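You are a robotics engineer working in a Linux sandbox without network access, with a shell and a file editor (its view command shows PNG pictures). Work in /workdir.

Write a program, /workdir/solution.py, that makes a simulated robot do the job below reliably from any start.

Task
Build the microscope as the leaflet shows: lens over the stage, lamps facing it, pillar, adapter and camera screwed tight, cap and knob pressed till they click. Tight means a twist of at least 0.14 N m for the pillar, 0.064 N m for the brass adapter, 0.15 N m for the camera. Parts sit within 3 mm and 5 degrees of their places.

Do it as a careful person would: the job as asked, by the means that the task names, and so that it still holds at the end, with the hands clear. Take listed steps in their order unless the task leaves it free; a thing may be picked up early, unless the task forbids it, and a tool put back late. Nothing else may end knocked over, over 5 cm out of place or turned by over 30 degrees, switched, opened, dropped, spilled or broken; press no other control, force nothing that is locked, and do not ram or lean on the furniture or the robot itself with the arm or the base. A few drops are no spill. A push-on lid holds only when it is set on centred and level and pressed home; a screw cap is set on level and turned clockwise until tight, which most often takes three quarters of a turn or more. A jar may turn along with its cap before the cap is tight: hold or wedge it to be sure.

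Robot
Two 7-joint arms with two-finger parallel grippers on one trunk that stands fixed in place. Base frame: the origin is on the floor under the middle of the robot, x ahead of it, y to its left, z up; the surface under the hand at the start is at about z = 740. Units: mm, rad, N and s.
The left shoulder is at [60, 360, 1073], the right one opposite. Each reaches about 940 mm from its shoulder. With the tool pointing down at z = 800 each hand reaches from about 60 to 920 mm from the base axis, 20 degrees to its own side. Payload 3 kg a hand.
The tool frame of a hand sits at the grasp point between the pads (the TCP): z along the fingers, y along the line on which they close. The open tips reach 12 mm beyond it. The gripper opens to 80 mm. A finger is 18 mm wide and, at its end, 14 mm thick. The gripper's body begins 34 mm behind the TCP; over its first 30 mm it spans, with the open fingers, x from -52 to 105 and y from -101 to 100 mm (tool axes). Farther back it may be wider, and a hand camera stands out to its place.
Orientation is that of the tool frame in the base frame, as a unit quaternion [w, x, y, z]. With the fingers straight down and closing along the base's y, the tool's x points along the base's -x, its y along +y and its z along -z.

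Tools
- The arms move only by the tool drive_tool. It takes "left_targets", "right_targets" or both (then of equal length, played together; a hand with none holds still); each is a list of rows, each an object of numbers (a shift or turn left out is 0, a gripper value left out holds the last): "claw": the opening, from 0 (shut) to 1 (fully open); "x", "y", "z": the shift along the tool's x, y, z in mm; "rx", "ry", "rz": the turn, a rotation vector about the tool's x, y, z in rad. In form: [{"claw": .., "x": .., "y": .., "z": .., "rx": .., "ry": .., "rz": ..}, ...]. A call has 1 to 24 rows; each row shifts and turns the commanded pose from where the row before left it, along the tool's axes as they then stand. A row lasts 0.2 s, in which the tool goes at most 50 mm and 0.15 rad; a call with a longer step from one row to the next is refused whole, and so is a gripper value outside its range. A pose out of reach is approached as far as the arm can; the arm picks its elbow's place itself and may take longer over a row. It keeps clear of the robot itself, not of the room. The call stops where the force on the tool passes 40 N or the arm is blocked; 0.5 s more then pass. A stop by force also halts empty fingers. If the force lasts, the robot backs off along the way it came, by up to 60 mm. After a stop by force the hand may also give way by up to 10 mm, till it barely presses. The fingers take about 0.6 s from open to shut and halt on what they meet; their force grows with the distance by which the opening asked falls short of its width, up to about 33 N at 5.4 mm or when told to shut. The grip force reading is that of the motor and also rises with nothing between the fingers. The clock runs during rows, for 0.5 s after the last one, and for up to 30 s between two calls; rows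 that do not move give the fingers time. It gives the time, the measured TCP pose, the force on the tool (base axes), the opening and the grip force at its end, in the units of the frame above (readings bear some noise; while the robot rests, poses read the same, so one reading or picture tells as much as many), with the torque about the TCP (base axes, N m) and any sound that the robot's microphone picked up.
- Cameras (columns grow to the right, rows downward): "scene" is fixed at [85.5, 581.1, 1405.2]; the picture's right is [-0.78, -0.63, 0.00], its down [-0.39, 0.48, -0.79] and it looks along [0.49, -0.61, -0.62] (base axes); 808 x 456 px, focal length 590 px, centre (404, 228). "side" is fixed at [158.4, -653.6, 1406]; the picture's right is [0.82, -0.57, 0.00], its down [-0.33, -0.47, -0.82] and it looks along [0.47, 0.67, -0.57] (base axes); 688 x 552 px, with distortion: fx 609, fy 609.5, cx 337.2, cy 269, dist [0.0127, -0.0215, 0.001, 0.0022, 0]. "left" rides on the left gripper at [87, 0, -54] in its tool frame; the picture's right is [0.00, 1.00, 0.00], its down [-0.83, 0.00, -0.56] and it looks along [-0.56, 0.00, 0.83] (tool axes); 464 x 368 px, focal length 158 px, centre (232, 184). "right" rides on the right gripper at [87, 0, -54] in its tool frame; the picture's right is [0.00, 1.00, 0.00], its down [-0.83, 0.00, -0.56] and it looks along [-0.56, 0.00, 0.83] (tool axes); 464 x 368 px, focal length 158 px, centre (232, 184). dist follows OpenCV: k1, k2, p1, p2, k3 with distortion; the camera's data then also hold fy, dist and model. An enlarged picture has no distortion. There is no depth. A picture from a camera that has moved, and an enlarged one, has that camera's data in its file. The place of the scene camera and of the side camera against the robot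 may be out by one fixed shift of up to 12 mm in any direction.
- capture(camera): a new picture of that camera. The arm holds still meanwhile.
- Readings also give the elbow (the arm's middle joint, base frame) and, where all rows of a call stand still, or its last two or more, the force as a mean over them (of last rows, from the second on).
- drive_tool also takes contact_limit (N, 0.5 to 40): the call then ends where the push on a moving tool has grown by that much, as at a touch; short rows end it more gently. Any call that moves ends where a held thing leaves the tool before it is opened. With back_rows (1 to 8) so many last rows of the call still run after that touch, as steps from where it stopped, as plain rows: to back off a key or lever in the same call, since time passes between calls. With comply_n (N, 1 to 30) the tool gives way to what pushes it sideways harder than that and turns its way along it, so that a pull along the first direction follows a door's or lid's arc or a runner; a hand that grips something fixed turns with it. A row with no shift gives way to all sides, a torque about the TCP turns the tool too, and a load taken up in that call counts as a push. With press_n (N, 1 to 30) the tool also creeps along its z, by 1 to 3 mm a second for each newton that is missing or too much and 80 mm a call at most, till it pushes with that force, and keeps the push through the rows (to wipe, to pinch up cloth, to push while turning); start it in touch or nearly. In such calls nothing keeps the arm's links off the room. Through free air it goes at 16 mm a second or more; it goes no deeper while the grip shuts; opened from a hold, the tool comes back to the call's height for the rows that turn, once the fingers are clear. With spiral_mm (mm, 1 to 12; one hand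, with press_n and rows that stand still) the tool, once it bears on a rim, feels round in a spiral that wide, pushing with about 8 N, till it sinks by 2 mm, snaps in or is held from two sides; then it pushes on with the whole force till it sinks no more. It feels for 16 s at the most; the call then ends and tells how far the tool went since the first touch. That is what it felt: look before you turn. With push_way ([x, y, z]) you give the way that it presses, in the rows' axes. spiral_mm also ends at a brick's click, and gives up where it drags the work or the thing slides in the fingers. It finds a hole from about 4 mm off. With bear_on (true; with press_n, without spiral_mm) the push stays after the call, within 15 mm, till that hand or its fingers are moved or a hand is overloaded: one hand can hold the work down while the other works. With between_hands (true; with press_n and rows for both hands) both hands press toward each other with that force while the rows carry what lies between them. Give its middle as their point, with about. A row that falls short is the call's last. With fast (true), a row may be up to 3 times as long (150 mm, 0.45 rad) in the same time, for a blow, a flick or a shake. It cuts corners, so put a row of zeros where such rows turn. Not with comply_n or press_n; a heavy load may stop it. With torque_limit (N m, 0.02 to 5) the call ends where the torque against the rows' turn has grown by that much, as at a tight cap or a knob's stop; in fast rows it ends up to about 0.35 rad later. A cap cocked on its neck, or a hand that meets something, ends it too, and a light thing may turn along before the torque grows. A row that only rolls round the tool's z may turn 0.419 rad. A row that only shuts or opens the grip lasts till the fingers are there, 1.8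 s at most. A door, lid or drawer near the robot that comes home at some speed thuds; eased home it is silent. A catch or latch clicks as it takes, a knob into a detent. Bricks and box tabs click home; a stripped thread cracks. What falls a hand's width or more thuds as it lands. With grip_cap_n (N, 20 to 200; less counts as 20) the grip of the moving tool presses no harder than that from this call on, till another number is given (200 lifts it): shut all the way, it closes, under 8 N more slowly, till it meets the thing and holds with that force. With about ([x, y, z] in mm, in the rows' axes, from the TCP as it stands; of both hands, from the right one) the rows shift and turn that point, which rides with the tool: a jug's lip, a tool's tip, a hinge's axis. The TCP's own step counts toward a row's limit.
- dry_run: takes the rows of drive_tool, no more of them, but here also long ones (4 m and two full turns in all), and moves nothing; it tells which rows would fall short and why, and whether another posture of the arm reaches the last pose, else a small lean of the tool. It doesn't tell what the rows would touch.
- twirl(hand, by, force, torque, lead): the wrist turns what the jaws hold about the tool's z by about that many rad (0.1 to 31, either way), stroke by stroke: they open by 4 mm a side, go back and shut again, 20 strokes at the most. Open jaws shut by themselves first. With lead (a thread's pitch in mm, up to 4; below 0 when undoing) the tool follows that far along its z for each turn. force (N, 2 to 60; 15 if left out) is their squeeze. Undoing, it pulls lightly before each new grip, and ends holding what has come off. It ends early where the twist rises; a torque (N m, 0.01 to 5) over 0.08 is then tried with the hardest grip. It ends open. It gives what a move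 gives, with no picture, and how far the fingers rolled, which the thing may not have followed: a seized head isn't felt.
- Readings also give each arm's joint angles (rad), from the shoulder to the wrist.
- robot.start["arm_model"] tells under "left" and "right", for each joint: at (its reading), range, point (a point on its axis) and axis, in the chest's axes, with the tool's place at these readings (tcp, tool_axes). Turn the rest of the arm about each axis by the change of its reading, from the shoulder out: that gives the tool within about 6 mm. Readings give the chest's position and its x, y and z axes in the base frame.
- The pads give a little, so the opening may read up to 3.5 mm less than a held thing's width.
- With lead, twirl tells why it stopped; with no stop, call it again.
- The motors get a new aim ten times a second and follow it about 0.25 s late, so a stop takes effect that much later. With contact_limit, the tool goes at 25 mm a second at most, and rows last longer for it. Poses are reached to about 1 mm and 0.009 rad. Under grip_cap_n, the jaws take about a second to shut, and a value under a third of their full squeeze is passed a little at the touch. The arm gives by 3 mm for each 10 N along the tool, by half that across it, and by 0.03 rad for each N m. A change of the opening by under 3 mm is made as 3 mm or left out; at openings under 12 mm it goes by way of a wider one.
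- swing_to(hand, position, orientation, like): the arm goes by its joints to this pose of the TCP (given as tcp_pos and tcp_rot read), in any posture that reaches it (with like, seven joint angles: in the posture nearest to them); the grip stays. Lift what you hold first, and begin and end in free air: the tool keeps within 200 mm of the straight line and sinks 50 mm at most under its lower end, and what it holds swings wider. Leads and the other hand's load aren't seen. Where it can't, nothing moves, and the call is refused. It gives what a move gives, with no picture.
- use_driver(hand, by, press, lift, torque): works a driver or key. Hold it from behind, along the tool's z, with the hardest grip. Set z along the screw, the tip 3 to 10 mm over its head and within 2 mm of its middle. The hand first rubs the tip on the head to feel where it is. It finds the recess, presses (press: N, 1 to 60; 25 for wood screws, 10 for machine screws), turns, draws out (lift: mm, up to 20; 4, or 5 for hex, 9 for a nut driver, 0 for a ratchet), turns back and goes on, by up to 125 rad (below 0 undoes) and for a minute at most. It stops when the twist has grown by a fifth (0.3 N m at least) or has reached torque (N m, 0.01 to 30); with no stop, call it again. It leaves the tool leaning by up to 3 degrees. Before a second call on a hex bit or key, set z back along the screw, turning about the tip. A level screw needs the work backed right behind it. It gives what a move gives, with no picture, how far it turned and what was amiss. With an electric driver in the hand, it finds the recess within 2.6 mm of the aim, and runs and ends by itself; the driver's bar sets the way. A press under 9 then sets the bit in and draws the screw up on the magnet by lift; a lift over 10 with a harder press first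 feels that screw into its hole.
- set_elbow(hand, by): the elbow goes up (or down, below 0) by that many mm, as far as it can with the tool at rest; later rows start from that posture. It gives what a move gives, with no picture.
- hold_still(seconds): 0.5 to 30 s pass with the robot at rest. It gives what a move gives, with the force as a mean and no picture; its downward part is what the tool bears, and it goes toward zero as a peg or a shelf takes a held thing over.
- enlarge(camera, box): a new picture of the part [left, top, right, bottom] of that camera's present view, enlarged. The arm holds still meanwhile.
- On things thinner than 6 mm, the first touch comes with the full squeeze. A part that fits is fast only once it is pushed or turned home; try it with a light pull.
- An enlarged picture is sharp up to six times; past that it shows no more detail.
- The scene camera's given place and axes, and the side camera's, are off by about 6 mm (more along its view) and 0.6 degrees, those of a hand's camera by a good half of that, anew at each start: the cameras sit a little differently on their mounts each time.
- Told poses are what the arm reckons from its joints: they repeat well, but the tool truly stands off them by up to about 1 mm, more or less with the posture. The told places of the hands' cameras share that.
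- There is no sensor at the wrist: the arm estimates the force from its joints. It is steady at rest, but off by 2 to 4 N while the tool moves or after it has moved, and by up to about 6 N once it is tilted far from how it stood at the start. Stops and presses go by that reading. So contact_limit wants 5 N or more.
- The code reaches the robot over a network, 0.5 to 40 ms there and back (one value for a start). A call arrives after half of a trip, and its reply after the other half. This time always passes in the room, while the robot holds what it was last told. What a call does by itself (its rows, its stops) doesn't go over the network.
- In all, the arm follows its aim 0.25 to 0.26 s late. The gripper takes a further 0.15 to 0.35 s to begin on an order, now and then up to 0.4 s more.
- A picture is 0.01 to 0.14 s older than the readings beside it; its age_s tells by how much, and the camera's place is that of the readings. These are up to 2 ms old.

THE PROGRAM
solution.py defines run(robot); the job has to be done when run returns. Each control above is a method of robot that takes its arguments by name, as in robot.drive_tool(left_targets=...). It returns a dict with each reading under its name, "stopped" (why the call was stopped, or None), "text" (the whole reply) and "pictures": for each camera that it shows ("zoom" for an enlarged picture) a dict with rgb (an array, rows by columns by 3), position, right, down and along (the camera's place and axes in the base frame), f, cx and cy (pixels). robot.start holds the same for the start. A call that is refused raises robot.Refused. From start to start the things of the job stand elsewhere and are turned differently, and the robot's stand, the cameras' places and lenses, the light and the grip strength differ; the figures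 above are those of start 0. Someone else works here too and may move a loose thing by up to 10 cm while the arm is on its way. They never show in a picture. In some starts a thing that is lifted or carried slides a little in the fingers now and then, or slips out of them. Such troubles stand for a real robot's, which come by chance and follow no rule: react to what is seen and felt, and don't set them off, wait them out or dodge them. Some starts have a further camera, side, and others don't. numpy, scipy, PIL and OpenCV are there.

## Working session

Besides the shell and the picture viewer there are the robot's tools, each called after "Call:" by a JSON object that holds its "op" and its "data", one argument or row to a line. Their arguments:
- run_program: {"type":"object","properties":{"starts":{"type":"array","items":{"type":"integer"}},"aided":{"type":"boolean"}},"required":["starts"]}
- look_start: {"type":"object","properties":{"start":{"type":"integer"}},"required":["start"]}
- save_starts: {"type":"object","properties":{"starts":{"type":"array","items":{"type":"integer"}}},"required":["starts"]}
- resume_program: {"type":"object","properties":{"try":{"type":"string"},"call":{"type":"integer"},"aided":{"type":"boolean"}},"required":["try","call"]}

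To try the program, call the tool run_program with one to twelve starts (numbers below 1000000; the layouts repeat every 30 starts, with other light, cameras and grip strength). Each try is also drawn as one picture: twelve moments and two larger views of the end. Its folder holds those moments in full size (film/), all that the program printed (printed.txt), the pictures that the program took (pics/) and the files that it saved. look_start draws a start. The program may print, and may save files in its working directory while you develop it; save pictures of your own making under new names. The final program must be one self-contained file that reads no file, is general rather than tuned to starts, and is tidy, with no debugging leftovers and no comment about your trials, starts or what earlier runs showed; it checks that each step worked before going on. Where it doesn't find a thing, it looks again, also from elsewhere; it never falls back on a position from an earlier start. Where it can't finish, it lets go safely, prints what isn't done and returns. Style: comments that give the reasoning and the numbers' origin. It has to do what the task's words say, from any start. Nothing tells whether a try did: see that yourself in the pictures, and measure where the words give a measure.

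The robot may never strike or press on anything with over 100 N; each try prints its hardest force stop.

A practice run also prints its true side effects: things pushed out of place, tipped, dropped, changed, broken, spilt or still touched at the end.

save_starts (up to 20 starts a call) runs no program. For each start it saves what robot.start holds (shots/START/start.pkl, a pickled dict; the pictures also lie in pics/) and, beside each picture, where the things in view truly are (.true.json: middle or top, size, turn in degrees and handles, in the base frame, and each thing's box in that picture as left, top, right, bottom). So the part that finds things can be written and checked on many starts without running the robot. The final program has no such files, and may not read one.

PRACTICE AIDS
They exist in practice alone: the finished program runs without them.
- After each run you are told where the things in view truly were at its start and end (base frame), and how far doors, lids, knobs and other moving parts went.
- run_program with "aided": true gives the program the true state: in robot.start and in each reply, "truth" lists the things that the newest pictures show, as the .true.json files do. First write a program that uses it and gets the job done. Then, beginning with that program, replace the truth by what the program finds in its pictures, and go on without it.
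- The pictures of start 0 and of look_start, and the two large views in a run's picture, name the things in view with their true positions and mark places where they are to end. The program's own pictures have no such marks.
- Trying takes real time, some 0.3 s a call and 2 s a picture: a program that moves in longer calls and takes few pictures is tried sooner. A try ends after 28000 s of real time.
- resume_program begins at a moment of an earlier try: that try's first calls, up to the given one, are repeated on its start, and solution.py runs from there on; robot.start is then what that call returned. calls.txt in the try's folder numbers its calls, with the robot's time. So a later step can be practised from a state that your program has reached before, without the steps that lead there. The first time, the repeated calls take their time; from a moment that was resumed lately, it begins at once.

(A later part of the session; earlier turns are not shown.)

```bash
cd /workdir && cat src/d_vision.py src/e_arm.py
```

```text
# ----------------------------------------------------------------------------
# Pictures
# ----------------------------------------------------------------------------

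# The materials as Gaussians in log(red / green), log(blue / green) and log(brightness against the white foot):
# colour, mean, spread. Glossy black and bare metal mirror the blue board, and the board has deep shadows.
MATERIALS = [
    (BOARD, (-0.56, 0.40, -0.38), (0.05, 0.035, 0.22)), (MAT, (-0.48, -0.16, -0.65), (0.06, 0.045, 0.3)),
    (BOARD, (-0.53, 0.40, -0.95), (0.08, 0.055, 0.3)),
    (BLACK, (-0.04, 0.06, -1.50), (0.06, 0.06, 0.33)), (BLACK, (-0.20, 0.15, -1.70), (0.12, 0.12, 0.28)),
    (LIGHT, (-0.01, 0.02, -0.25), (0.045, 0.05, 0.3)), (LIGHT, (-0.20, 0.16, -0.35), (0.11, 0.1, 0.22)),
    (BLUE, (-0.70, 0.73, -0.55), (0.22, 0.11, 0.35)), (BLUE, (-0.42, 0.55, -0.45), (0.08, 0.08, 0.3)),
    (RED, (1.05, -0.05, -0.40), (0.25, 0.12, 0.45)), (RED, (0.60, 0.12, -0.90), (0.25, 0.13, 0.4)),
    (GOLD, (0.12, -1.08, -0.60), (0.2, 0.25, 0.6))]


def camera_pose(picture):
    axes = np.column_stack([picture["right"], picture["down"], picture["along"]])
    return pose(picture["position"], Rotation.from_matrix(axes).as_matrix())


class View:
    """A hand camera's picture, with the arms as they stood when it was taken."""

    def __init__(self, picture, hand):
        self.hand, self.told, self.rgb = hand, camera_pose(picture), picture["rgb"]
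        self.f, self.centre = picture["f"], np.array([picture["cx"], picture["cy"]]) - 0.5
        self.size = np.array(self.rgb.shape[1::-1])
        self.arms = hand.body() + hand.other.body()
        self.smooth = cv2.GaussianBlur(self.rgb.astype(np.float32), (0, 0), 0.9)
        self.layers = {}

    @property
    def pose(self):
        return self.told @ self.hand.mount

    @property
    def eye(self):
        return self.pose[:3, 3]

    def project(self, points):
        """Pixels and depths."""
        local = apply(inverse(self.pose), points)
        depth = np.maximum(local[..., 2:], 1.0)
        return self.centre + self.f * local[..., :2] / depth, depth[..., 0]

    def inside(self, pixels, border=0):
        return ((pixels > border) & (pixels < self.size - 1 - border)).all(-1)

    def chances(self):
        """For every second pixel, the chance of each colour. The board and the mat serve as grey cards."""
        logs = np.log(self.smooth[::2, ::2] + 3.5)
        hues = np.dstack([logs[..., 0] - logs[..., 1], logs[..., 2] - logs[..., 1], logs.max(2)])
        cards = [hues - np.float32(mean) for _, mean, _ in MATERIALS[:2]]
        cards = np.vstack([card[np.hypot(card[..., 0], card[..., 1]) < 0.15] for card in cards])
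        if len(cards) > 0.05 * hues[..., 0].size:
            self.hand.cast = np.median(cards, axis=0)
        likelihoods = np.zeros((MIXED, *hues.shape[:2]), np.float32)
        for colour, mean, spread in MATERIALS:
            offs = (hues - np.float32(self.hand.cast + mean)) / np.float32(spread)
            likelihoods[colour] += np.exp(-0.5 * np.einsum("ijk,ijk->ij", offs, offs)) / np.prod(spread)
        chances = likelihoods / (likelihoods.sum(0) + 1.0)  # 1 stands for all the colours that are none of these
        chances[[BLACK, LIGHT]] += 0.15 * chances[[LIGHT, BLACK]]  # glare makes black light, and shade white dark
        return chances

    def _layer(self, thing):
        """The thing's distance and colour along the ray of every fourth pixel; kept while it stays in place."""
        if thing not in self.layers or not np.array_equal(self.layers[thing][0], thing.pose):
            grid = np.dstack(np.meshgrid(*[np.arange(0, n, 4) for n in self.size]))
            back = inverse(thing.pose)
            rays = unit(np.dstack([(grid - self.centre) / self.f, np.ones(grid.shape[:2])]))
            rays, eye = rays @ (back @ self.pose)[:3, :3].T, apply(back, self.eye)
            near = np.linalg.norm(np.cross(rays, thing.model.middle - eye), axis=2) < thing.model.radius
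            entries = thing.model.entries(eye + HOUSING * rays[near], 2000 * rays[near])
            distance, colour = np.full(near.shape, np.inf, np.float32), np.full(near.shape, MIXED)
            distance[near] = HOUSING + 2000 * entries.min(0)
            colour[near] = np.array([solid.colour for solid in thing.model.solids])[entries.argmin(0)]
            self.layers[thing] = thing.pose.copy(), distance, colour
        return self.layers[thing][1:]

    def gains(self, scenery):
        """For every second pixel: how much better each colour explains it than the scenery does (a log ratio),
        and how far the scenery is. Where an arm is in the way, that distance is 0."""
        def grown(mask, by):
            mask = cv2.resize(mask.astype(np.uint8), self.chances.shape[:0:-1], interpolation=cv2.INTER_NEAREST)
            return cv2.dilate(mask, np.ones((by, by), np.uint8))

        arms = np.min([self._layer(thing)[0] for thing in self.arms], axis=0)
        distance, explained = np.full(arms.shape, np.inf, np.float32), 0.25
        if scenery:
            distances, colours = map(np.array, zip(*map(self._layer, scenery)))
            distance, colours = distances.min(0), np.take_along_axis(colours, distances.argmin(0)[None], 0)[0]
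            rivals = [*self.chances, np.maximum(self.chances[LIGHT], 0.2)]
            explained = np.max([grown(colours == colour, 3) * rival for colour, rival in enumerate(rivals)], axis=0)
        distance = cv2.resize(distance, self.chances.shape[:0:-1], interpolation=cv2.INTER_NEAREST)
        distance[grown(arms < 140, 7) > 0] = 0  # the own fingers, blurred and only roughly modelled
        distance[grown(np.isfinite(arms) & (arms >= 140), 1) > 0] = 0
        return np.log((self.chances + 0.05) / (explained + 0.05)).astype(np.float32), distance

    def edges_near(self, thing, scenery, reach):
        """For the thing's edges in sight, the picture's edges within reach (mm) of them.

        Gives the points; for each the direction in which a shift shows, the gap in mm
        along it, and how clear the edge is (0 to 1); and which points are outline.
        """
        step = max(1.5, thing.model.radius / 25)
        points, tangents, shows, outline = thing.model.edges(apply(inverse(thing.pose), self.eye), step)
        points, tangents = apply(thing.pose, points), tangents @ thing.pose[:3, :3].T
        pixels, depth = self.project(points)
        shows &= self.inside(pixels, 4)
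        shows[shows] = ~hidden(points[shows], self.eye, [t for t in scenery + self.arms if t is not thing])
        points, pixels, scale = points[shows], pixels[shows], self.f / depth[shows]
        if not len(points):
            return points, points, scale, scale, outline[shows]
        along = unit(self.project(points + 0.1 * tangents[shows])[0] - pixels)
        across = along[:, ::-1] * [-1, 1]
        half = int(np.clip(math.ceil(reach * np.median(scale)), 2, 40))
        offsets = np.arange(-half - 2, half + 3)
        grid = (pixels[:, None, None] + np.arange(-2, 3)[:, None, None] * along[:, None, None]
                + offsets[:, None] * across[:, None, None]).astype(np.float32).reshape(len(points), -1, 2)
        profile = cv2.remap(self.smooth, grid, None, cv2.INTER_LINEAR, borderMode=cv2.BORDER_REPLICATE)
        profile = profile.reshape(len(points), 5, -1, 3).mean(1)
        slope = np.linalg.norm(profile[:, 2:] - profile[:, :-2], axis=2) / 2
        before, here, after = slope[:, :-2], slope[:, 1:-1], slope[:, 2:]
        # Grain grows with the brightness, so an edge is judged against that.
        level = here / (1.2 + 0.02 * profile[:, 2:-2].mean(2))
        merit = (here >= before) * (here >= after) * np.sqrt(np.minimum(level, 6))
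        merit *= np.exp(-(offsets[2:-2] / half) ** 2)
        pick = np.arange(len(points)), merit.argmax(1)
        a, b, c = before[pick], here[pick], after[pick]
        found = pick[1] - half + np.clip(0.5 * (a - c) / np.minimum(a - 2 * b + c, -1e-6), -0.5, 0.5)
        clarity = np.clip((level[pick] - 0.6) / 1.4, 0, 1) * (merit[pick] > 0)
        ways = np.column_stack([across, -(across * (pixels - self.centre)).sum(1) / self.f]) @ self.pose[:3, :3].T
        return points, ways, found / scale, clarity, outline[shows]


POSTURE_ERROR = 0.5   # by how much an arm's told pose differs from posture to posture
EDGE_ERROR = 0.14     # of a thing's place in one picture; its samples are not independent
FINE = (1.8, 1.2, 0.9, 0.7)  # how far edges are sought in the last rounds of a fit


def likely_changes(spread):
    return np.diag(spread) if np.ndim(spread) == 1 else spread


def fit_edges(thing, views, scenery, spread=(3, 3, 3, 0.15, 0.15, 0.15), reaches=(2.5, *FINE), calibrate=False):
    """Move the thing till its edges meet those in the views (Gauss-Newton with robust weights).

    The spread (three shifts, three turns) tells how far it is likely to be off; as a matrix, its columns are the
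    likely changes. Each view may be shifted by its arm's error. With calibrate, the mounts of the cameras are found
    as well. Gives the share of the edges that were met, and their number in a view.
    """
    hands = sorted({view.hand for view in views}, key=lambda hand: hand.side) if calibrate else []
    changes = likely_changes(spread)
    sigmas = np.r_[np.ones(6), [POSTURE_ERROR] * 3 * len(views), np.repeat((4, 0.01) * len(hands), 3)]
    state, first = np.zeros(len(sigmas)), thing.pose
    mounts = [hand.mount for hand in hands]
    for reach in reaches:
        rows, gaps, clarities = [], [], []
        for i, view in enumerate(views):
            shift, told = slice(6 + 3 * i, 9 + 3 * i), view.told
            view.told = shifted(told, state[shift])
            points, ways, gap, clarity, _ = view.edges_near(thing, scenery, reach)
            row = np.zeros((len(points), len(state)))
            row[:, :6], row[:, shift] = np.hstack([ways, np.cross(points - thing.middle, ways)]) @ changes, -ways
            if calibrate:
                column = len(state) - 6 * (len(hands) - hands.index(view.hand))
                levers = np.cross(points - view.eye, ways)
                row[:, column:column + 6] = -np.hstack([ways @ view.pose[:3, :3], levers @ view.pose[:3, :3]])
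            view.told = told
            rows.append(row)
            gaps.append(gap)
            clarities.append(clarity)
        weights = np.concatenate([clarity / max(len(clarity), 60) for clarity in clarities]) / EDGE_ERROR ** 2
        rows, gaps = np.vstack(rows), np.concatenate(gaps)
        step = np.zeros(len(state))
        for width in (1.0, 0.6, 0.45, 0.45):
            trust = weights / (1 + ((rows @ step - gaps) / (width * reach)) ** 2) ** 2
            step = np.linalg.solve(rows.T @ (rows * trust[:, None]) + np.diag(sigmas ** -2.0),
                                   rows.T @ (trust * gaps) - state / sigmas ** 2)
        state += step
        thing.pose = thing.model.changed(first, changes @ state[:6])
        for hand, mount, change in zip(hands, mounts, state[6 + 3 * len(views):].reshape(-1, 6)):
            hand.mount = mount @ pose(change[:3], turn(change[3:]))
    met = np.concatenate(clarities) * np.exp(-((rows @ step - gaps) / (0.8 * reaches[-1])) ** 2)
    # A thing that has all but left the pictures proves nothing by the few edges that remain.
    return float(met.sum() / max(len(met), 15 + 30 * len(views))), len(met) / len(views)


class Evidence:
    """What a set of views says about where a thing may be, given the rest of the scenery."""

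    def __init__(self, views, scenery):
        self.maps = {view: view.gains(scenery) for view in views}

    def _sample(self, view, points):
        """The points' pixels in the view's maps, whether they are in sight, and the ways to the eye."""
        pixels, depth = view.project(points)
        seen = view.inside(pixels, 1) & (depth > 1)
        column, row = np.moveaxis(np.where(seen[..., None], pixels / 2 + 0.5, 0).astype(int), -1, 0)
        rays = view.eye - points
        length = np.sqrt(np.einsum("...i,...i", rays, rays))
        return row, column, seen & (self.maps[view][1][row, column] > length - 12), rays / length[..., None]

    def at_points(self, points):
        """Each colour's mean gain over the views that see a point."""
        total, count = np.zeros((MIXED, *points.shape[:-1]), np.float32), np.full(points.shape[:-1], 0.7, np.float32)
        for view, (gains, _) in self.maps.items():
            row, column, seen, _ = self._sample(view, points)
            total += gains[:, row, column] * seen
            count += seen
        return total / count

    def judge(self, model, near):
        """A function that gives poses near the given one their merit: the mean gain over the model's outline
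        and over the views that show it, scaled so that a full match on a plain ground is about 1."""
        points, normals, areas, colours = model.samples
        shares = {view: self._sample(view, apply(near, points))[2].mean() for view in self.maps}
        views = {view: areas * ~model.hides(points + 0.5 * normals, apply(inverse(near), view.eye))
                 for view, share in shares.items() if share > 0.4 * max(shares.values())}
        full = 0.75 * areas.sum() * (0.3 + len(views))  # the mean outline is a quarter of the surface; the most gain is 3

        def merit(poses):
            rotations = poses[:, :3, :3].transpose(0, 2, 1)
            placed, facing, total = points @ rotations + poses[:, None, :3, 3], normals @ rotations, np.zeros(len(poses))
            for view, open_areas in views.items():
                row, column, seen, rays = self._sample(view, placed)
                gains = self.maps[view][0][colours, row, column]
                shown = open_areas * seen * np.maximum(np.einsum("...i,...i", facing, rays), 0)
                total += (shown * np.minimum(gains, 1.6 * gains)).sum(1)  # a wrong colour tells more than a right one
            return total / full

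        return merit

    def merit(self, model, at):
        return float(self.judge(model, at)(at[None])[0])


def climb(score, start, middle, spread, random, rounds=6, crowd=90):
    """The best pose near the start and its score (cross-entropy method). Spread: three shifts and three turns."""
    pivot = apply(start, middle)
    mean, spread, best = np.zeros(6), np.array(spread, float), (-math.inf, start)
    for _ in range(rounds):
        changes = mean + spread * np.vstack([np.zeros(6), random.normal(size=(crowd, 6))])
        poses = np.tile(np.eye(4), (len(changes), 1, 1))
        poses[:, :3, :3] = Rotation.from_rotvec(changes[:, 3:]).as_matrix() @ start[:3, :3]
        poses[:, :3, 3] = pivot + changes[:, :3] - poses[:, :3, :3] @ middle
        scores = score(poses)
        elite = np.argsort(-scores)[:crowd // 8]
        mean, spread = changes[elite].mean(0), 0.3 * spread + 0.7 * changes[elite].std(0)
        best = max(best, (scores[elite[0]], poses[elite[0]]), key=lambda entry: entry[0])
    return best


def sweep(evidence, model, attitudes, box, floor, step, count):
    """Try the model in each attitude all over a box (low and high x, y), resting on the floor, a function
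    of points. Gives the poses that do best, no two alike."""
    points, _, areas, colours = model.samples
    border = math.ceil(model.radius / step) + 1
    xs, ys = (np.arange(low - border * step, high + (border + 1) * step, step) for low, high in zip(*box))
    ground = np.dstack(np.meshgrid(xs, ys, indexing="ij"))
    ground = np.dstack([ground, floor(ground)])
    lifts = [np.append(a[:2] @ -model.middle, -(model.shell @ a[2]).min()) for a in attitudes]
    cells = [np.round((points @ a.T + lift) / step).astype(int) for a, lift in zip(attitudes, lifts)]
    levels = np.arange(max(cell[:, 2].max() for cell in cells) + 1) * step
    volume = evidence.at_points((ground + levels[:, None, None, None] * Z).astype(np.float32))
    nx, ny = len(xs) - 2 * border, len(ys) - 2 * border
    scores = np.zeros((len(attitudes), nx, ny), np.float32)
    for layer, cell in zip(scores, cells):
        for (i, j, k), area, colour in zip(cell + [border, border, 0], areas.tolist(), colours):
            layer += area * volume[colour, k, i:i + nx, j:j + ny]
    found = []
    for _ in range(count):
        a, i, j = np.unravel_index(scores.argmax(), scores.shape)
        found.append(pose(ground[i + border, j + border] + lifts[a], attitudes[a]))
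        alike = [model.twist(attitudes[a], other) < 0.6 for other in attitudes]
        around = np.s_[max(i - border, 0):i + border, max(j - border, 0):j + border]
        scores[(alike, *around)] = -np.inf
        scores[(slice(None), *around)] *= 0.94  # so that other places get their turn, too
    return found
# ----------------------------------------------------------------------------
# Arm kinematics, for many postures at once, from the robot's own arm model.
# ----------------------------------------------------------------------------

REST_POSTURE = np.array([0.15, 0.25, 0.1, 1.95, 0.0, 1.0, 0.0])  # elbow up, as the robot stands at the start
EASE = np.array([0.5, 0.3, 1.0, 0.1, 0.3, 0.3, 0.0])  # how much each joint is wanted near that posture
JOINT_MARGIN = 0.1  # kept from the joints' ends, where the robot starts to fall short of its rows
STRETCHED = 0.65    # elbow angle under which the arm is nearly straight and stops following


class Arm:
    def __init__(self, model, chest, sign):
        self.sign = sign  # the arms are mirror images: 1 for the left, -1 for the right
        self.at, self.limits = np.array(model["at"]), np.array(model["range"])
        self.points = apply(chest, model["point"])
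        self.axes = unit(model["axis"]) @ chest[:3, :3].T
        self.tool = chest @ pose(model["tcp"], Rotation.from_matrix(np.transpose(model["tool_axes"])).as_matrix())
        self.cross = np.array([np.cross(np.eye(3), axis) for axis in self.axes])
        self.low, self.high = self.limits[:, 0] + JOINT_MARGIN, self.limits[:, 1] - JOINT_MARGIN
        self.low[3] = STRETCHED

    def forward(self, q):
        """For rows of joint angles: the tool's poses, and each joint's point and axis."""
        rotation, shift = np.tile(np.eye(3), (len(q), 1, 1)), np.zeros((len(q), 3))
        points, axes = np.zeros((2, len(q), 7, 3))
        for i, k in enumerate(self.cross):
            points[:, i], axes[:, i] = rotation @ self.points[i] + shift, rotation @ self.axes[i]
            a = (q[:, i] - self.at[i])[:, None, None]
            rotation = rotation @ (np.eye(3) + np.sin(a) * k + (1 - np.cos(a)) * (k @ k))
            shift = points[:, i] - rotation @ self.points[i]
        tools = np.tile(np.eye(4), (len(q), 1, 1))
        tools[:, :3, :3], tools[:, :3, 3] = rotation @ self.tool[:3, :3], rotation @ self.tool[:3, 3] + shift
        return tools, points, axes

    def _step(self, q, goals, pull):
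        """One least-squares step toward the goals (in metres and rad), and the error before it."""
        tools, points, axes = self.forward(q)
        jacobian = np.concatenate([np.cross(axes, tools[:, None, :3, 3] - points) / 400, axes], 2)
        error = np.hstack([(goals[:, :3, 3] - tools[:, :3, 3]) / 400,
                           turn_vector(goals[:, :3, :3] @ tools[:, :3, :3].transpose(0, 2, 1))])
        wanted = error - np.einsum("nij,ni->nj", jacobian, pull)
        gram = jacobian.transpose(0, 2, 1) @ jacobian + 1e-3 * np.eye(6)
        step = pull + (jacobian @ np.linalg.solve(gram, wanted[..., None]))[..., 0]
        return step / np.maximum(1, np.abs(step).max(1, keepdims=True) / 0.5), np.linalg.norm(error, axis=1)

    def solve(self, goals):
        """For each goal a list of postures that reach it, the most relaxed first."""
        if not len(goals):
            return []
        rolls = (0.0, 1.3, -1.3)  # of the forearm: tools that point sideways need it turned
        goals = np.repeat(np.asarray(goals), len(rolls), 0)
        q = np.tile(REST_POSTURE, (len(goals), 1))
        q[:, 4] = np.tile(rolls, len(goals) // len(rolls))
        tools, _, axes = self.forward(q)
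        swung = np.cross(tools[:, :3, 0], goals[:, :3, 0]) + np.cross(tools[:, :3, 1], goals[:, :3, 1])
        kept = (tools[:, :3, :2] * goals[:, :3, :2]).sum((1, 2))
        q[:, 6] += np.arctan2((swung * axes[:, 6]).sum(1), kept)
        for i in range(26):
            pull = (REST_POSTURE - q) * EASE * (0.25 if i < 20 else 0)
            step, error = self._step(q, goals, pull)
            q += step
            q[:, :6] = np.clip(q[:, :6], self.low[:6], self.high[:6])
        q[:, 6] = (q[:, 6] - self.low[6]) % (2 * math.pi) + self.low[6]
        good = (error < 2e-3) & (q[:, 6] < self.high[6])
        out = []
        for rows, fits in zip(q.reshape(-1, len(rolls), 7), good.reshape(-1, len(rolls))):
            rows = sorted(rows[fits], key=self.strain)
            out.append([r for i, r in enumerate(rows) if all(np.abs(r - o).max() > 0.2 for o in rows[:i])])
        return out

    def strain(self, q):
        """Grows with the distance from the rest posture and toward the joints' ends."""
        room = np.minimum(q - self.low, self.high - q)
        return float(0.1 * (EASE * (q - REST_POSTURE) ** 2).sum() + (np.maximum(0.35 - room, 0) / 0.35).sum()
                     + 2 * max(abs(q[4]) - 2.2, 0))  # swing_to may find no way to a forearm that is rolled right over

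    def follow(self, q, goals):
        """The postures in which the robot passes the poses by rows (it moves its joints least), or None."""
        out = []
        for goal in goals:
            for _ in range(12):
                step, error = self._step(q[None], goal[None], np.zeros((1, 7)))
                if error[0] < 1e-3:
                    break
                q = np.clip(q + step[0], self.low - JOINT_MARGIN / 2, self.high + JOINT_MARGIN / 2)
            else:
                return None
            out.append(q)
        return np.array(out)

    def links(self, q):
        """Balls that cover the arm from the middle of the upper arm to the wrist: centres for each row, and radii.
        The forearm holds the wrist from the robot's inner side, where it stands out by 130 mm."""
        _, points, axes = self.forward(q)
        shoulder, elbow, wrist, flange = points[:, 0], points[:, 3], points[:, 4], points[:, 6]
        centres = ([shoulder + s * (elbow - shoulder) for s in (0.5, 0.75)]
                   + [elbow + s * (wrist - elbow) for s in (0, 0.2, 0.4, 0.6, 0.8, 1)] + [flange]
                   + [elbow + s * (wrist - elbow) - out * self.sign * axes[:, 5]
                      for s, out in ((0.6, 50), (0.8, 70), (1, 78))])
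        return np.stack(centres, 1), np.array([80, 80, 85, 80, 80, 80, 80, 85, 65, 50, 48, 62.0])
```

```bash
cd /workdir && cat src/f_hand.py src/g_look.py
```

```text
# ----------------------------------------------------------------------------
# Moving the arms. The robot keeps clear of itself only, so each move is checked
# here against all that is known to stand in the room.
# ----------------------------------------------------------------------------

FREE_AIR = 25.0  # room kept around a swinging hand, whose path is known only roughly
HORIZON = 60.0   # room beyond this is not told apart
ROW_SHIFT, ROW_TURN, ROWS = 40.0, 0.14, 24  # just under what drive_tool takes
PARKING = {"left": (400, 500, 1150), "right": (400, -500, 1150)}  # out of the other hand's way and view
# The robot's platform with its mast and the two arms' bases.
TRUNK = Model([Box((-200, 190), (-520, 520), (0, 745), BLACK), Cylinder(90, 740, 1800, BLACK, frame=pose((-50, 0, 0)))]
              + [Cylinder(190, 740, 1000, LIGHT, frame=pose((60, y, 0))) for y in (360, -360)])


class Trouble(Exception):
    """Something went wrong that a new look and a new try may mend."""


class Refusal(Trouble):
    """The robot would not take a call, and nothing has moved."""


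class Bump(Trouble):
    """The robot ended a move because the force on the tool passed its limit."""


class Rig:
    """The robot, its newest readings, and the things in the room."""

    def __init__(self, robot):
        self.robot, self.reading = robot, dict(robot.start)
        self.random = np.random.default_rng(0)
        self.clicks = 0
        self.things = [Thing("trunk", TRUNK, np.eye(4))]
        self.hands = left, right = Hand(self, "left"), Hand(self, "right")
        left.other, right.other = right, left

    def call(self, control, **arguments):
        try:
            reply = getattr(self.robot, control)(**arguments)
        except self.robot.Refused as reason:
            raise Refusal(f"{control} was refused: {reason}") from None
        self.reading.update(reply)
        self.clicks += bool(re.search(r"heard:.*(snap|click)", reply["text"]))
        for hand in self.hands:
            if hand.held:
                hand.held.pose = hand.pose @ hand.hold
        return reply

    def rest(self, seconds=0.6):
        """The arms settle within about a second of a move's last row."""
        self.call("hold_still", seconds=seconds)

    def known(self, but=()):
        return [thing for thing in self.things if thing.pose is not None and not thing.astray and thing not in but]


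def room_left(points, wanted, tools, things):
    """For each tool pose, the least gap between the things and points that ride with the tool."""
    tools = np.asarray(tools)
    middle = (points.min(0) + points.max(0)) / 2
    reach = np.linalg.norm(points - middle, axis=1).max() + HORIZON
    middles = tools[:, :3, :3] @ middle + tools[:, :3, 3]
    room = np.full(len(tools), HORIZON)
    for thing in things:
        near = (thing.distance(middles, 0) < reach) & (room > -10)
        if near.any():
            placed = points @ tools[near, :3, :3].transpose(0, 2, 1) + tools[near, None, :3, 3]
            room[near] = np.minimum(room[near], (thing.distance(placed, HORIZON) - wanted).min(1))
    return room


class Hand:
    """One arm with its gripper, its camera, and what it holds."""

    def __init__(self, rig, side):
        self.rig, self.side, self.sign, self.other = rig, side, 1 if side == "left" else -1, None
        chest = pose(rig.reading["chest position"], np.transpose(rig.reading["chest axes"]))
        self.arm = Arm(rig.reading["arm_model"][side], chest, self.sign)
        self.aim = self.pose              # the commanded pose, from which rows start
        self.wide = rig.reading["pictures"][side]                # the camera's data, not enlarged
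        self.lens = inverse(self.pose) @ camera_pose(self.wide)  # its told pose in the tool frame
        self.mount = np.eye(4)            # its true pose in the told one
        self.cast = np.array([0, 0, 5.1])  # its colour cast and exposure, as MATERIALS counts them
        self.held = self.hold = None      # the thing in the fingers, and its pose in the tool frame
        self.dock = None                  # where and how it was taken
        self.mishaps = []                 # tool poses at which taking or placing a thing has failed
        self.leaning = False              # the last move had the arm touch something

    def read(self, name):
        return np.array(self.rig.reading[f"{self.side}_{name}"], float)

    @property
    def pose(self):
        return pose(self.read("tcp_pos"), Rotation.from_quat(np.roll(self.read("tcp_rot"), -1)).as_matrix())

    @property
    def posture(self):
        return self.read("joint angles")

    @property
    def width(self):
        return float(self.read("width"))

    # ---- Room

    def body(self, tool=None, posture=None, opening=None):
        """The hand and the arm as things, as they stand or as they would."""
        _, (points,), (axes,) = self.arm.forward((self.posture if posture is None else posture)[None])
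        shoulder, elbow, wrist, flange = points[[0, 3, 4, 6]]
        links = [Cylinder(2 * radius, -0.7 * radius, np.linalg.norm(b - a) + 0.7 * radius, LIGHT,
                          frame=pose(a, shortest_turn(Z, b - a)))
                 for a, b, radius in ((shoulder, elbow, 80), (elbow, wrist, 80), (wrist, flange, 60),
                                      (wrist, wrist - 90 * self.sign * axes[5], 58))]
        shape = hand_shape(round(self.width if opening is None else opening))[0]
        return [Thing("hand", shape, self.pose if tool is None else tool), Thing("arm", Model(links), np.eye(4))]

    def obstacles(self):
        return self.rig.known(but=[self.held]) + self.other.body()

    def room(self, tools, things, opening=None, load=None):
        """The room left at each pose for the hand, and for a load given as (model, pose in the tool frame)."""
        _, points, wanted = hand_shape(round(self.width if opening is None else opening))
        room = room_left(points, wanted, tools, things)
        if load:
            room = np.minimum(room, room_left(apply(load[1], load[0].shell), 0.0, tools, things))
        return room

    def arm_room(self, postures, things):
        centres, radii = self.arm.links(np.asarray(postures))
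        return np.min([(thing.distance(centres, 150) - radii).min(1) for thing in things], axis=0)

    @property
    def load(self):
        return (self.held.model, self.hold) if self.held else None

    def way_out(self, tool, posture, way, things, opening=None, load=None):
        """The straight path from a pose into free air as (poses, postures), or None if it gets tighter on the way."""
        distances = np.r_[0:20:4, 20:330:12]
        path = np.array([shifted(tool, unit(way) * d) for d in distances])
        room = self.room(path, things, opening, load)
        free = np.flatnonzero(room >= FREE_AIR + 3)
        if not len(free) or room[:free[0] + 1].min() < min(room[0] - 0.7, 1.5):
            return None
        path = path[:free[0] + 1]
        postures = self.arm.follow(posture, path)
        if postures is None:
            return None
        arm_room = self.arm_room(postures, things)
        return (path, postures) if arm_room.min() > min(arm_room[0] - 3, 0) else None

    # ---- Moves

    def _order(self, control, aim, **arguments):
        """Send a move and keep track of where the robot aims. Raises on the stops that nobody asked for."""
        start, leant = self.pose, self.leaning
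        reply = self.rig.call(control, **arguments)
        stop, self.leaning = reply["stopped"] or "", "leant on" in reply["text"]
        self.aim = self.pose if stop or "press_n" in arguments else aim
        if self.held and ("left the tool" in stop or self.width < 0.5 * self.dock.grip.width):
            raise self.lose()
        if self.leaning and not leant:  # the way that it came is the only one known to be free
            self.mishaps.append(self.dock.at @ self.dock.grip.tool if self.held else self.pose)
            way = (start - self.pose)[:3, 3]
            self.move(shifted(self.pose, unit(way) * min(np.linalg.norm(way), 30)), step=10)
            raise Trouble(f"the {self.side} arm touched something")
        if "passed its limit" in stop or "blocked" in stop:
            raise Bump(f"the {self.side} hand ran into something")
        gap, twist = pose_gap(self.pose, self.aim)
        if gap > 20 or "out of reach" in reply["text"] and (gap > 4 or twist > 0.05):
            self.aim = self.pose
            raise Trouble(f"the {self.side} hand fell {gap:.0f} mm short of its aim")
        return stop

    def lose(self):
        part, self.held = self.held, None
        part.astray = True
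        return Trouble(f"the {part.name} slipped out of the {self.side} hand")

    def drive(self, rows, aim, **options):
        return self._order("drive_tool", aim, **{f"{self.side}_targets": rows}, **options)

    def follow(self, path, **options):
        """Pass through poses that lie a row apart. Gives the reason if a limit ended the move."""
        for first in range(0, len(path), ROWS):
            poses = [self.aim, *path[first:first + ROWS]]
            steps = [inverse(a) @ b for a, b in zip(poses, poses[1:])]
            rows = [dict(zip(("x", "y", "z", "rx", "ry", "rz"), np.r_[s[:3, 3], turn_vector(s[:3, :3])].round(5).tolist()))
                    for s in steps]
            stop = self.drive(rows, poses[-1], **options)
            if stop:
                return stop
        return ""

    def move(self, goal, step=ROW_SHIFT, linger=0, **options):
        """Go straight to a pose, and stay there for some rows."""
        start = self.aim
        shift, spin = goal[:3, 3] - start[:3, 3], turn_vector(start[:3, :3].T @ goal[:3, :3])
        count = max(1, math.ceil(np.linalg.norm(shift) / step), math.ceil(np.linalg.norm(spin) / ROW_TURN))

        def between(share):
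            return pose(start[:3, 3] + share * shift, start[:3, :3] @ turn(share * spin))

        stop = self.follow([between(min(1, (i + 1) / count)) for i in range(count + linger)], **options)
        if "row's line" in stop:  # after a touch the robot aims at the nearest point of its way
            self.aim = between((self.aim[:3, 3] - start[:3, 3]) @ shift / max(shift @ shift, 1e-6))
        return stop

    def grip(self, *openings):
        """Pass through openings. A knock of the fingers only halts them, and they would go on with the next move."""
        rows = [{"claw": float(np.clip(opening / FULL_OPENING, 0, 1))} for opening in openings]
        for _ in range(2):
            with contextlib.suppress(Bump):
                return self.drive(rows, self.aim)
            rows = rows[-1:]
        self.drive([{"claw": min(1.0, (self.width + 8) / FULL_OPENING)}], self.aim)
        raise Trouble(f"the {self.side} hand's fingers are blocked")

    def shut_on(self, width):
        """Shut in the least steps that the gripper makes, so that the first finger to touch doesn't knock the part."""
        self.grip(*[width + step for step in (6, 3, 0, -3) if width + step < self.width - 2], 0)

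    def release(self, opening):
        """What is left of the arm's spring kicks the part, so it is kept caged between the pads for a moment."""
        width, self.held = self.width, None
        self.grip(width - 3, width, width + 3)
        self.rig.rest()
        self.grip(max(opening, width + 6))

    def swing(self, tool, posture):
        quaternion = np.roll(Rotation.from_matrix(tool[:3, :3]).as_quat(), 1)
        self._order("swing_to", tool, hand=self.side, position=tool[:3, 3].tolist(), orientation=quaternion.tolist(),
                    like=posture.tolist())

    def back_off(self, first=Z):
        """Leave a tight place in a straight line, the given way if that is clear."""
        things, back = self.obstacles(), -self.aim[:3, 2]
        for way in (first, Z, back, Z + back, Z - X, -X, Z + Y, Z - Y, Y, -Y):
            found = np.linalg.norm(way) > 0.1 and self.way_out(self.aim, self.posture, way, things, load=self.load)
            if found:
                if len(found[0]) > 1:
                    self.move(found[0][-1], step=25)
                return
        self.move(shifted(self.aim, unit(first) * 60), step=10, contact_limit=10)

    def _leg(self, a, b, things, slack):
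        """The way between two postures with all joints in step, as (poses, postures, room); None if it isn't clear."""
        postures = np.linspace(a, b, 3 + int(np.abs(b - a).max() / 0.05))
        tools = self.arm.forward(postures)[0]
        if self.arm_room(postures, things).min() < slack[1]:
            return None
        room = self.room(tools, things, load=self.load)
        return (tools, postures, room) if room.min() >= slack[0] else None

    def _route(self, goal):
        """Clear legs to a posture, by A* over raised copies of both ends and random postures near them."""
        things, ends = self.obstacles(), np.array([self.posture, goal])
        tools = self.arm.forward(ends)[0]
        slack = (min(FREE_AIR - 5, self.room(tools, things, load=self.load).min() - 2),
                 min(10, self.arm_room(ends, things).min() - 5))
        stops = list(ends) + [self.parked()[1]]
        for tool, posture in zip(tools, ends):
            for way in (Z, Z - X):
                raised = self.arm.follow(posture, [shifted(tool, way * d) for d in (50, 110, 190)])
                stops += [] if raised is None else list(raised)
        for extra in (0, 40):
            blend = self.rig.random.uniform(size=(extra, 1))
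            noise = self.rig.random.normal(size=(extra, 7)) * 0.35 - 0.25 * np.eye(7)[1]
            stops += list(np.clip(blend * ends[0] + (1 - blend) * ends[1] + noise, self.arm.low, self.arm.high))
            queue, reached = [(0.0, 0.0, 0, 0)], {}
            while queue and 1 not in reached:
                _, cost, stop, before = heapq.heappop(queue)
                leg = stop not in reached and (stop == 0 or self._leg(stops[before], stops[stop], things, slack))
                if leg:
                    reached[stop] = reached[before] + [leg] if stop else []
                    for i, posture in enumerate(stops):
                        so_far = cost + np.linalg.norm(posture - stops[stop]) + 0.2
                        heapq.heappush(queue, (so_far + np.linalg.norm(goal - posture), so_far, i, stop))
            if 1 in reached:
                return reached[1]
        raise Trouble(f"no clear way for the {self.side} arm")

    def travel(self, tool, posture):
        """Go through free air to a pose, in swings so short that a straight path would be clear as well."""
        self.back_off()
        swings = []
        for tools, postures, room in self._route(posture):
            places, first = tools[:, :3, 3], 0
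            while first < len(places) - 1:
                last = len(places) - 1
                while last > first + 1:
                    chord = np.linspace(places[first], places[last], last - first + 1)
                    bulge = np.linalg.norm(places[first:last + 1] - chord, axis=1)
                    if (bulge < 0.7 * room[first:last + 1]).all():
                        break
                    last -= 1
                swings.append((tools[first + 1:last + 1], postures[last]))
                first = last
        swings[-1][0][-1] = tool  # the arm model is good to a millimetre only
        for tools, goal in swings:
            try:
                self.swing(tools[-1], goal)
            except Refusal:
                for waypoint in tools:
                    self.move(waypoint)

    @functools.lru_cache(maxsize=None)
    def parked(self):
        tool = pose(PARKING[self.side], tool_axes(0))
        return tool, self.arm.solve([tool])[0][0]

    def park(self):
        if pose_gap(self.pose, self.parked()[0])[0] > 20:
            self.travel(*self.parked())
# ----------------------------------------------------------------------------
# Looking. Only the hand cameras are used: they get close, and what is measured
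# with a hand's own camera shares that arm's errors, which then cancel.
# ----------------------------------------------------------------------------

LOOK_DISTANCES = (165, 210, 270, 340, 420)
SHARPEST_ZOOM = 6


def snap(hand, points, border):
    """A picture from where the hand stands, enlarged to the points and a border (mm) around them."""
    wide = hand.wide
    local = apply(inverse(hand.pose @ hand.lens @ hand.mount), points)
    depth = np.maximum(local[:, 2:], 20.0)
    pixels, pad = wide["f"] * local[:, :2] / depth + [wide["cx"], wide["cy"]], wide["f"] * border / depth
    size = np.array(wide["rgb"].shape[1::-1], float)
    low, high = np.clip((pixels - pad).min(0), 0, size), np.clip((pixels + pad).max(0), 0, size)
    span = size * max(((high - low) / size).max(), 1 / SHARPEST_ZOOM)
    corner = np.clip((low + high - span) / 2, 0, size - span)
    reply = hand.rig.call("enlarge", camera=hand.side, box=[round(v) for v in np.r_[corner, corner + span]])
    return View(reply["pictures"]["zoom"], hand)


def aimed(hand, target, yaw, tilt, distance):
    """The tool pose from which the camera looks straight at the target."""
    axes = tool_axes(yaw, tilt)
    return pose(target - axes @ apply(hand.lens, Z * distance), axes)


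def take_stand(hand, tools, costs, subject=None):
    """Go to the cheapest of the poses that is in free air and in reach, counting what it hides of the subject.
    Gives whether there was one."""
    things = hand.obstacles()
    order = np.argsort(costs)
    best = (math.inf, None, None)
    for batch in np.array_split(order, math.ceil(len(order) / 12)):
        if costs[batch[0]] > best[0]:
            break
        batch = batch[hand.room(tools[batch], things, load=hand.load) >= FREE_AIR + 3]
        for i, postures in zip(batch, hand.arm.solve(tools[batch])):
            for posture in postures[:1]:
                cost = costs[i] + hand.arm.strain(posture) + 0.15 * np.abs(posture - hand.posture).max()
                if subject:
                    cost += 4 * hidden_share(subject, apply(tools[i], EYE), things)
                if cost < best[0] and hand.arm_room([posture], things)[0] > 15:
                    best = (cost, tools[i], posture)
    if best[1] is None:
        return False
    hand.travel(*best[1:])
    hand.rig.rest()
    return True


def hidden_share(subject, eye, things):
    points, normals, areas, _ = subject.model.samples
    points, normals = apply(subject.pose, points), normals @ subject.pose[:3, :3].T
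    weights = areas * np.maximum((normals * unit(eye - points)).sum(1), 0)
    return weights @ hidden(points, eye, [thing for thing in things if thing is not subject]) / weights.sum()


def look_from(hand, target, yaw, tilt, distance):
    """Stand for a look at a point, as near as can be to the given direction and distance."""
    options = np.array(list(itertools.product((0, -0.2, 0.2, -0.4, 0.4, -0.7, 0.7), (0, -0.15, 0.15, -0.3),
                                              (0, 30, 60, 100, 150))))
    tools = np.array([aimed(hand, target, *(option + [yaw, tilt, distance])) for option in options])
    return take_stand(hand, tools, np.abs(options) @ [4, 8, 0.015])


def close_up(hand, thing, earlier=(), border=18.0):
    """A near picture of a thing, from another side than the earlier views."""
    middle = thing.middle
    options = np.array(list(itertools.product(np.arange(-180, 180, 15) * DEG, (0, 0.3, -0.25), LOOK_DISTANCES)))
    options = options[options[:, 2] > 1.9 * thing.model.radius]
    tools = np.array([aimed(hand, middle, *option) for option in options])
    costs = options[:, 2] / 120 + 0.8 * np.abs(options[:, 1] - 0.1)
    for view in earlier:
        costs += 2.5 * np.maximum(np.cos(options[:, 0] - heading(middle - view.pose[:3, 3])), 0)
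    if not take_stand(hand, tools, costs, thing):
        raise Trouble(f"the {hand.side} hand has no place to look at the {thing.name} from")
    return snap(hand, apply(thing.pose, thing.model.shell), border)
```

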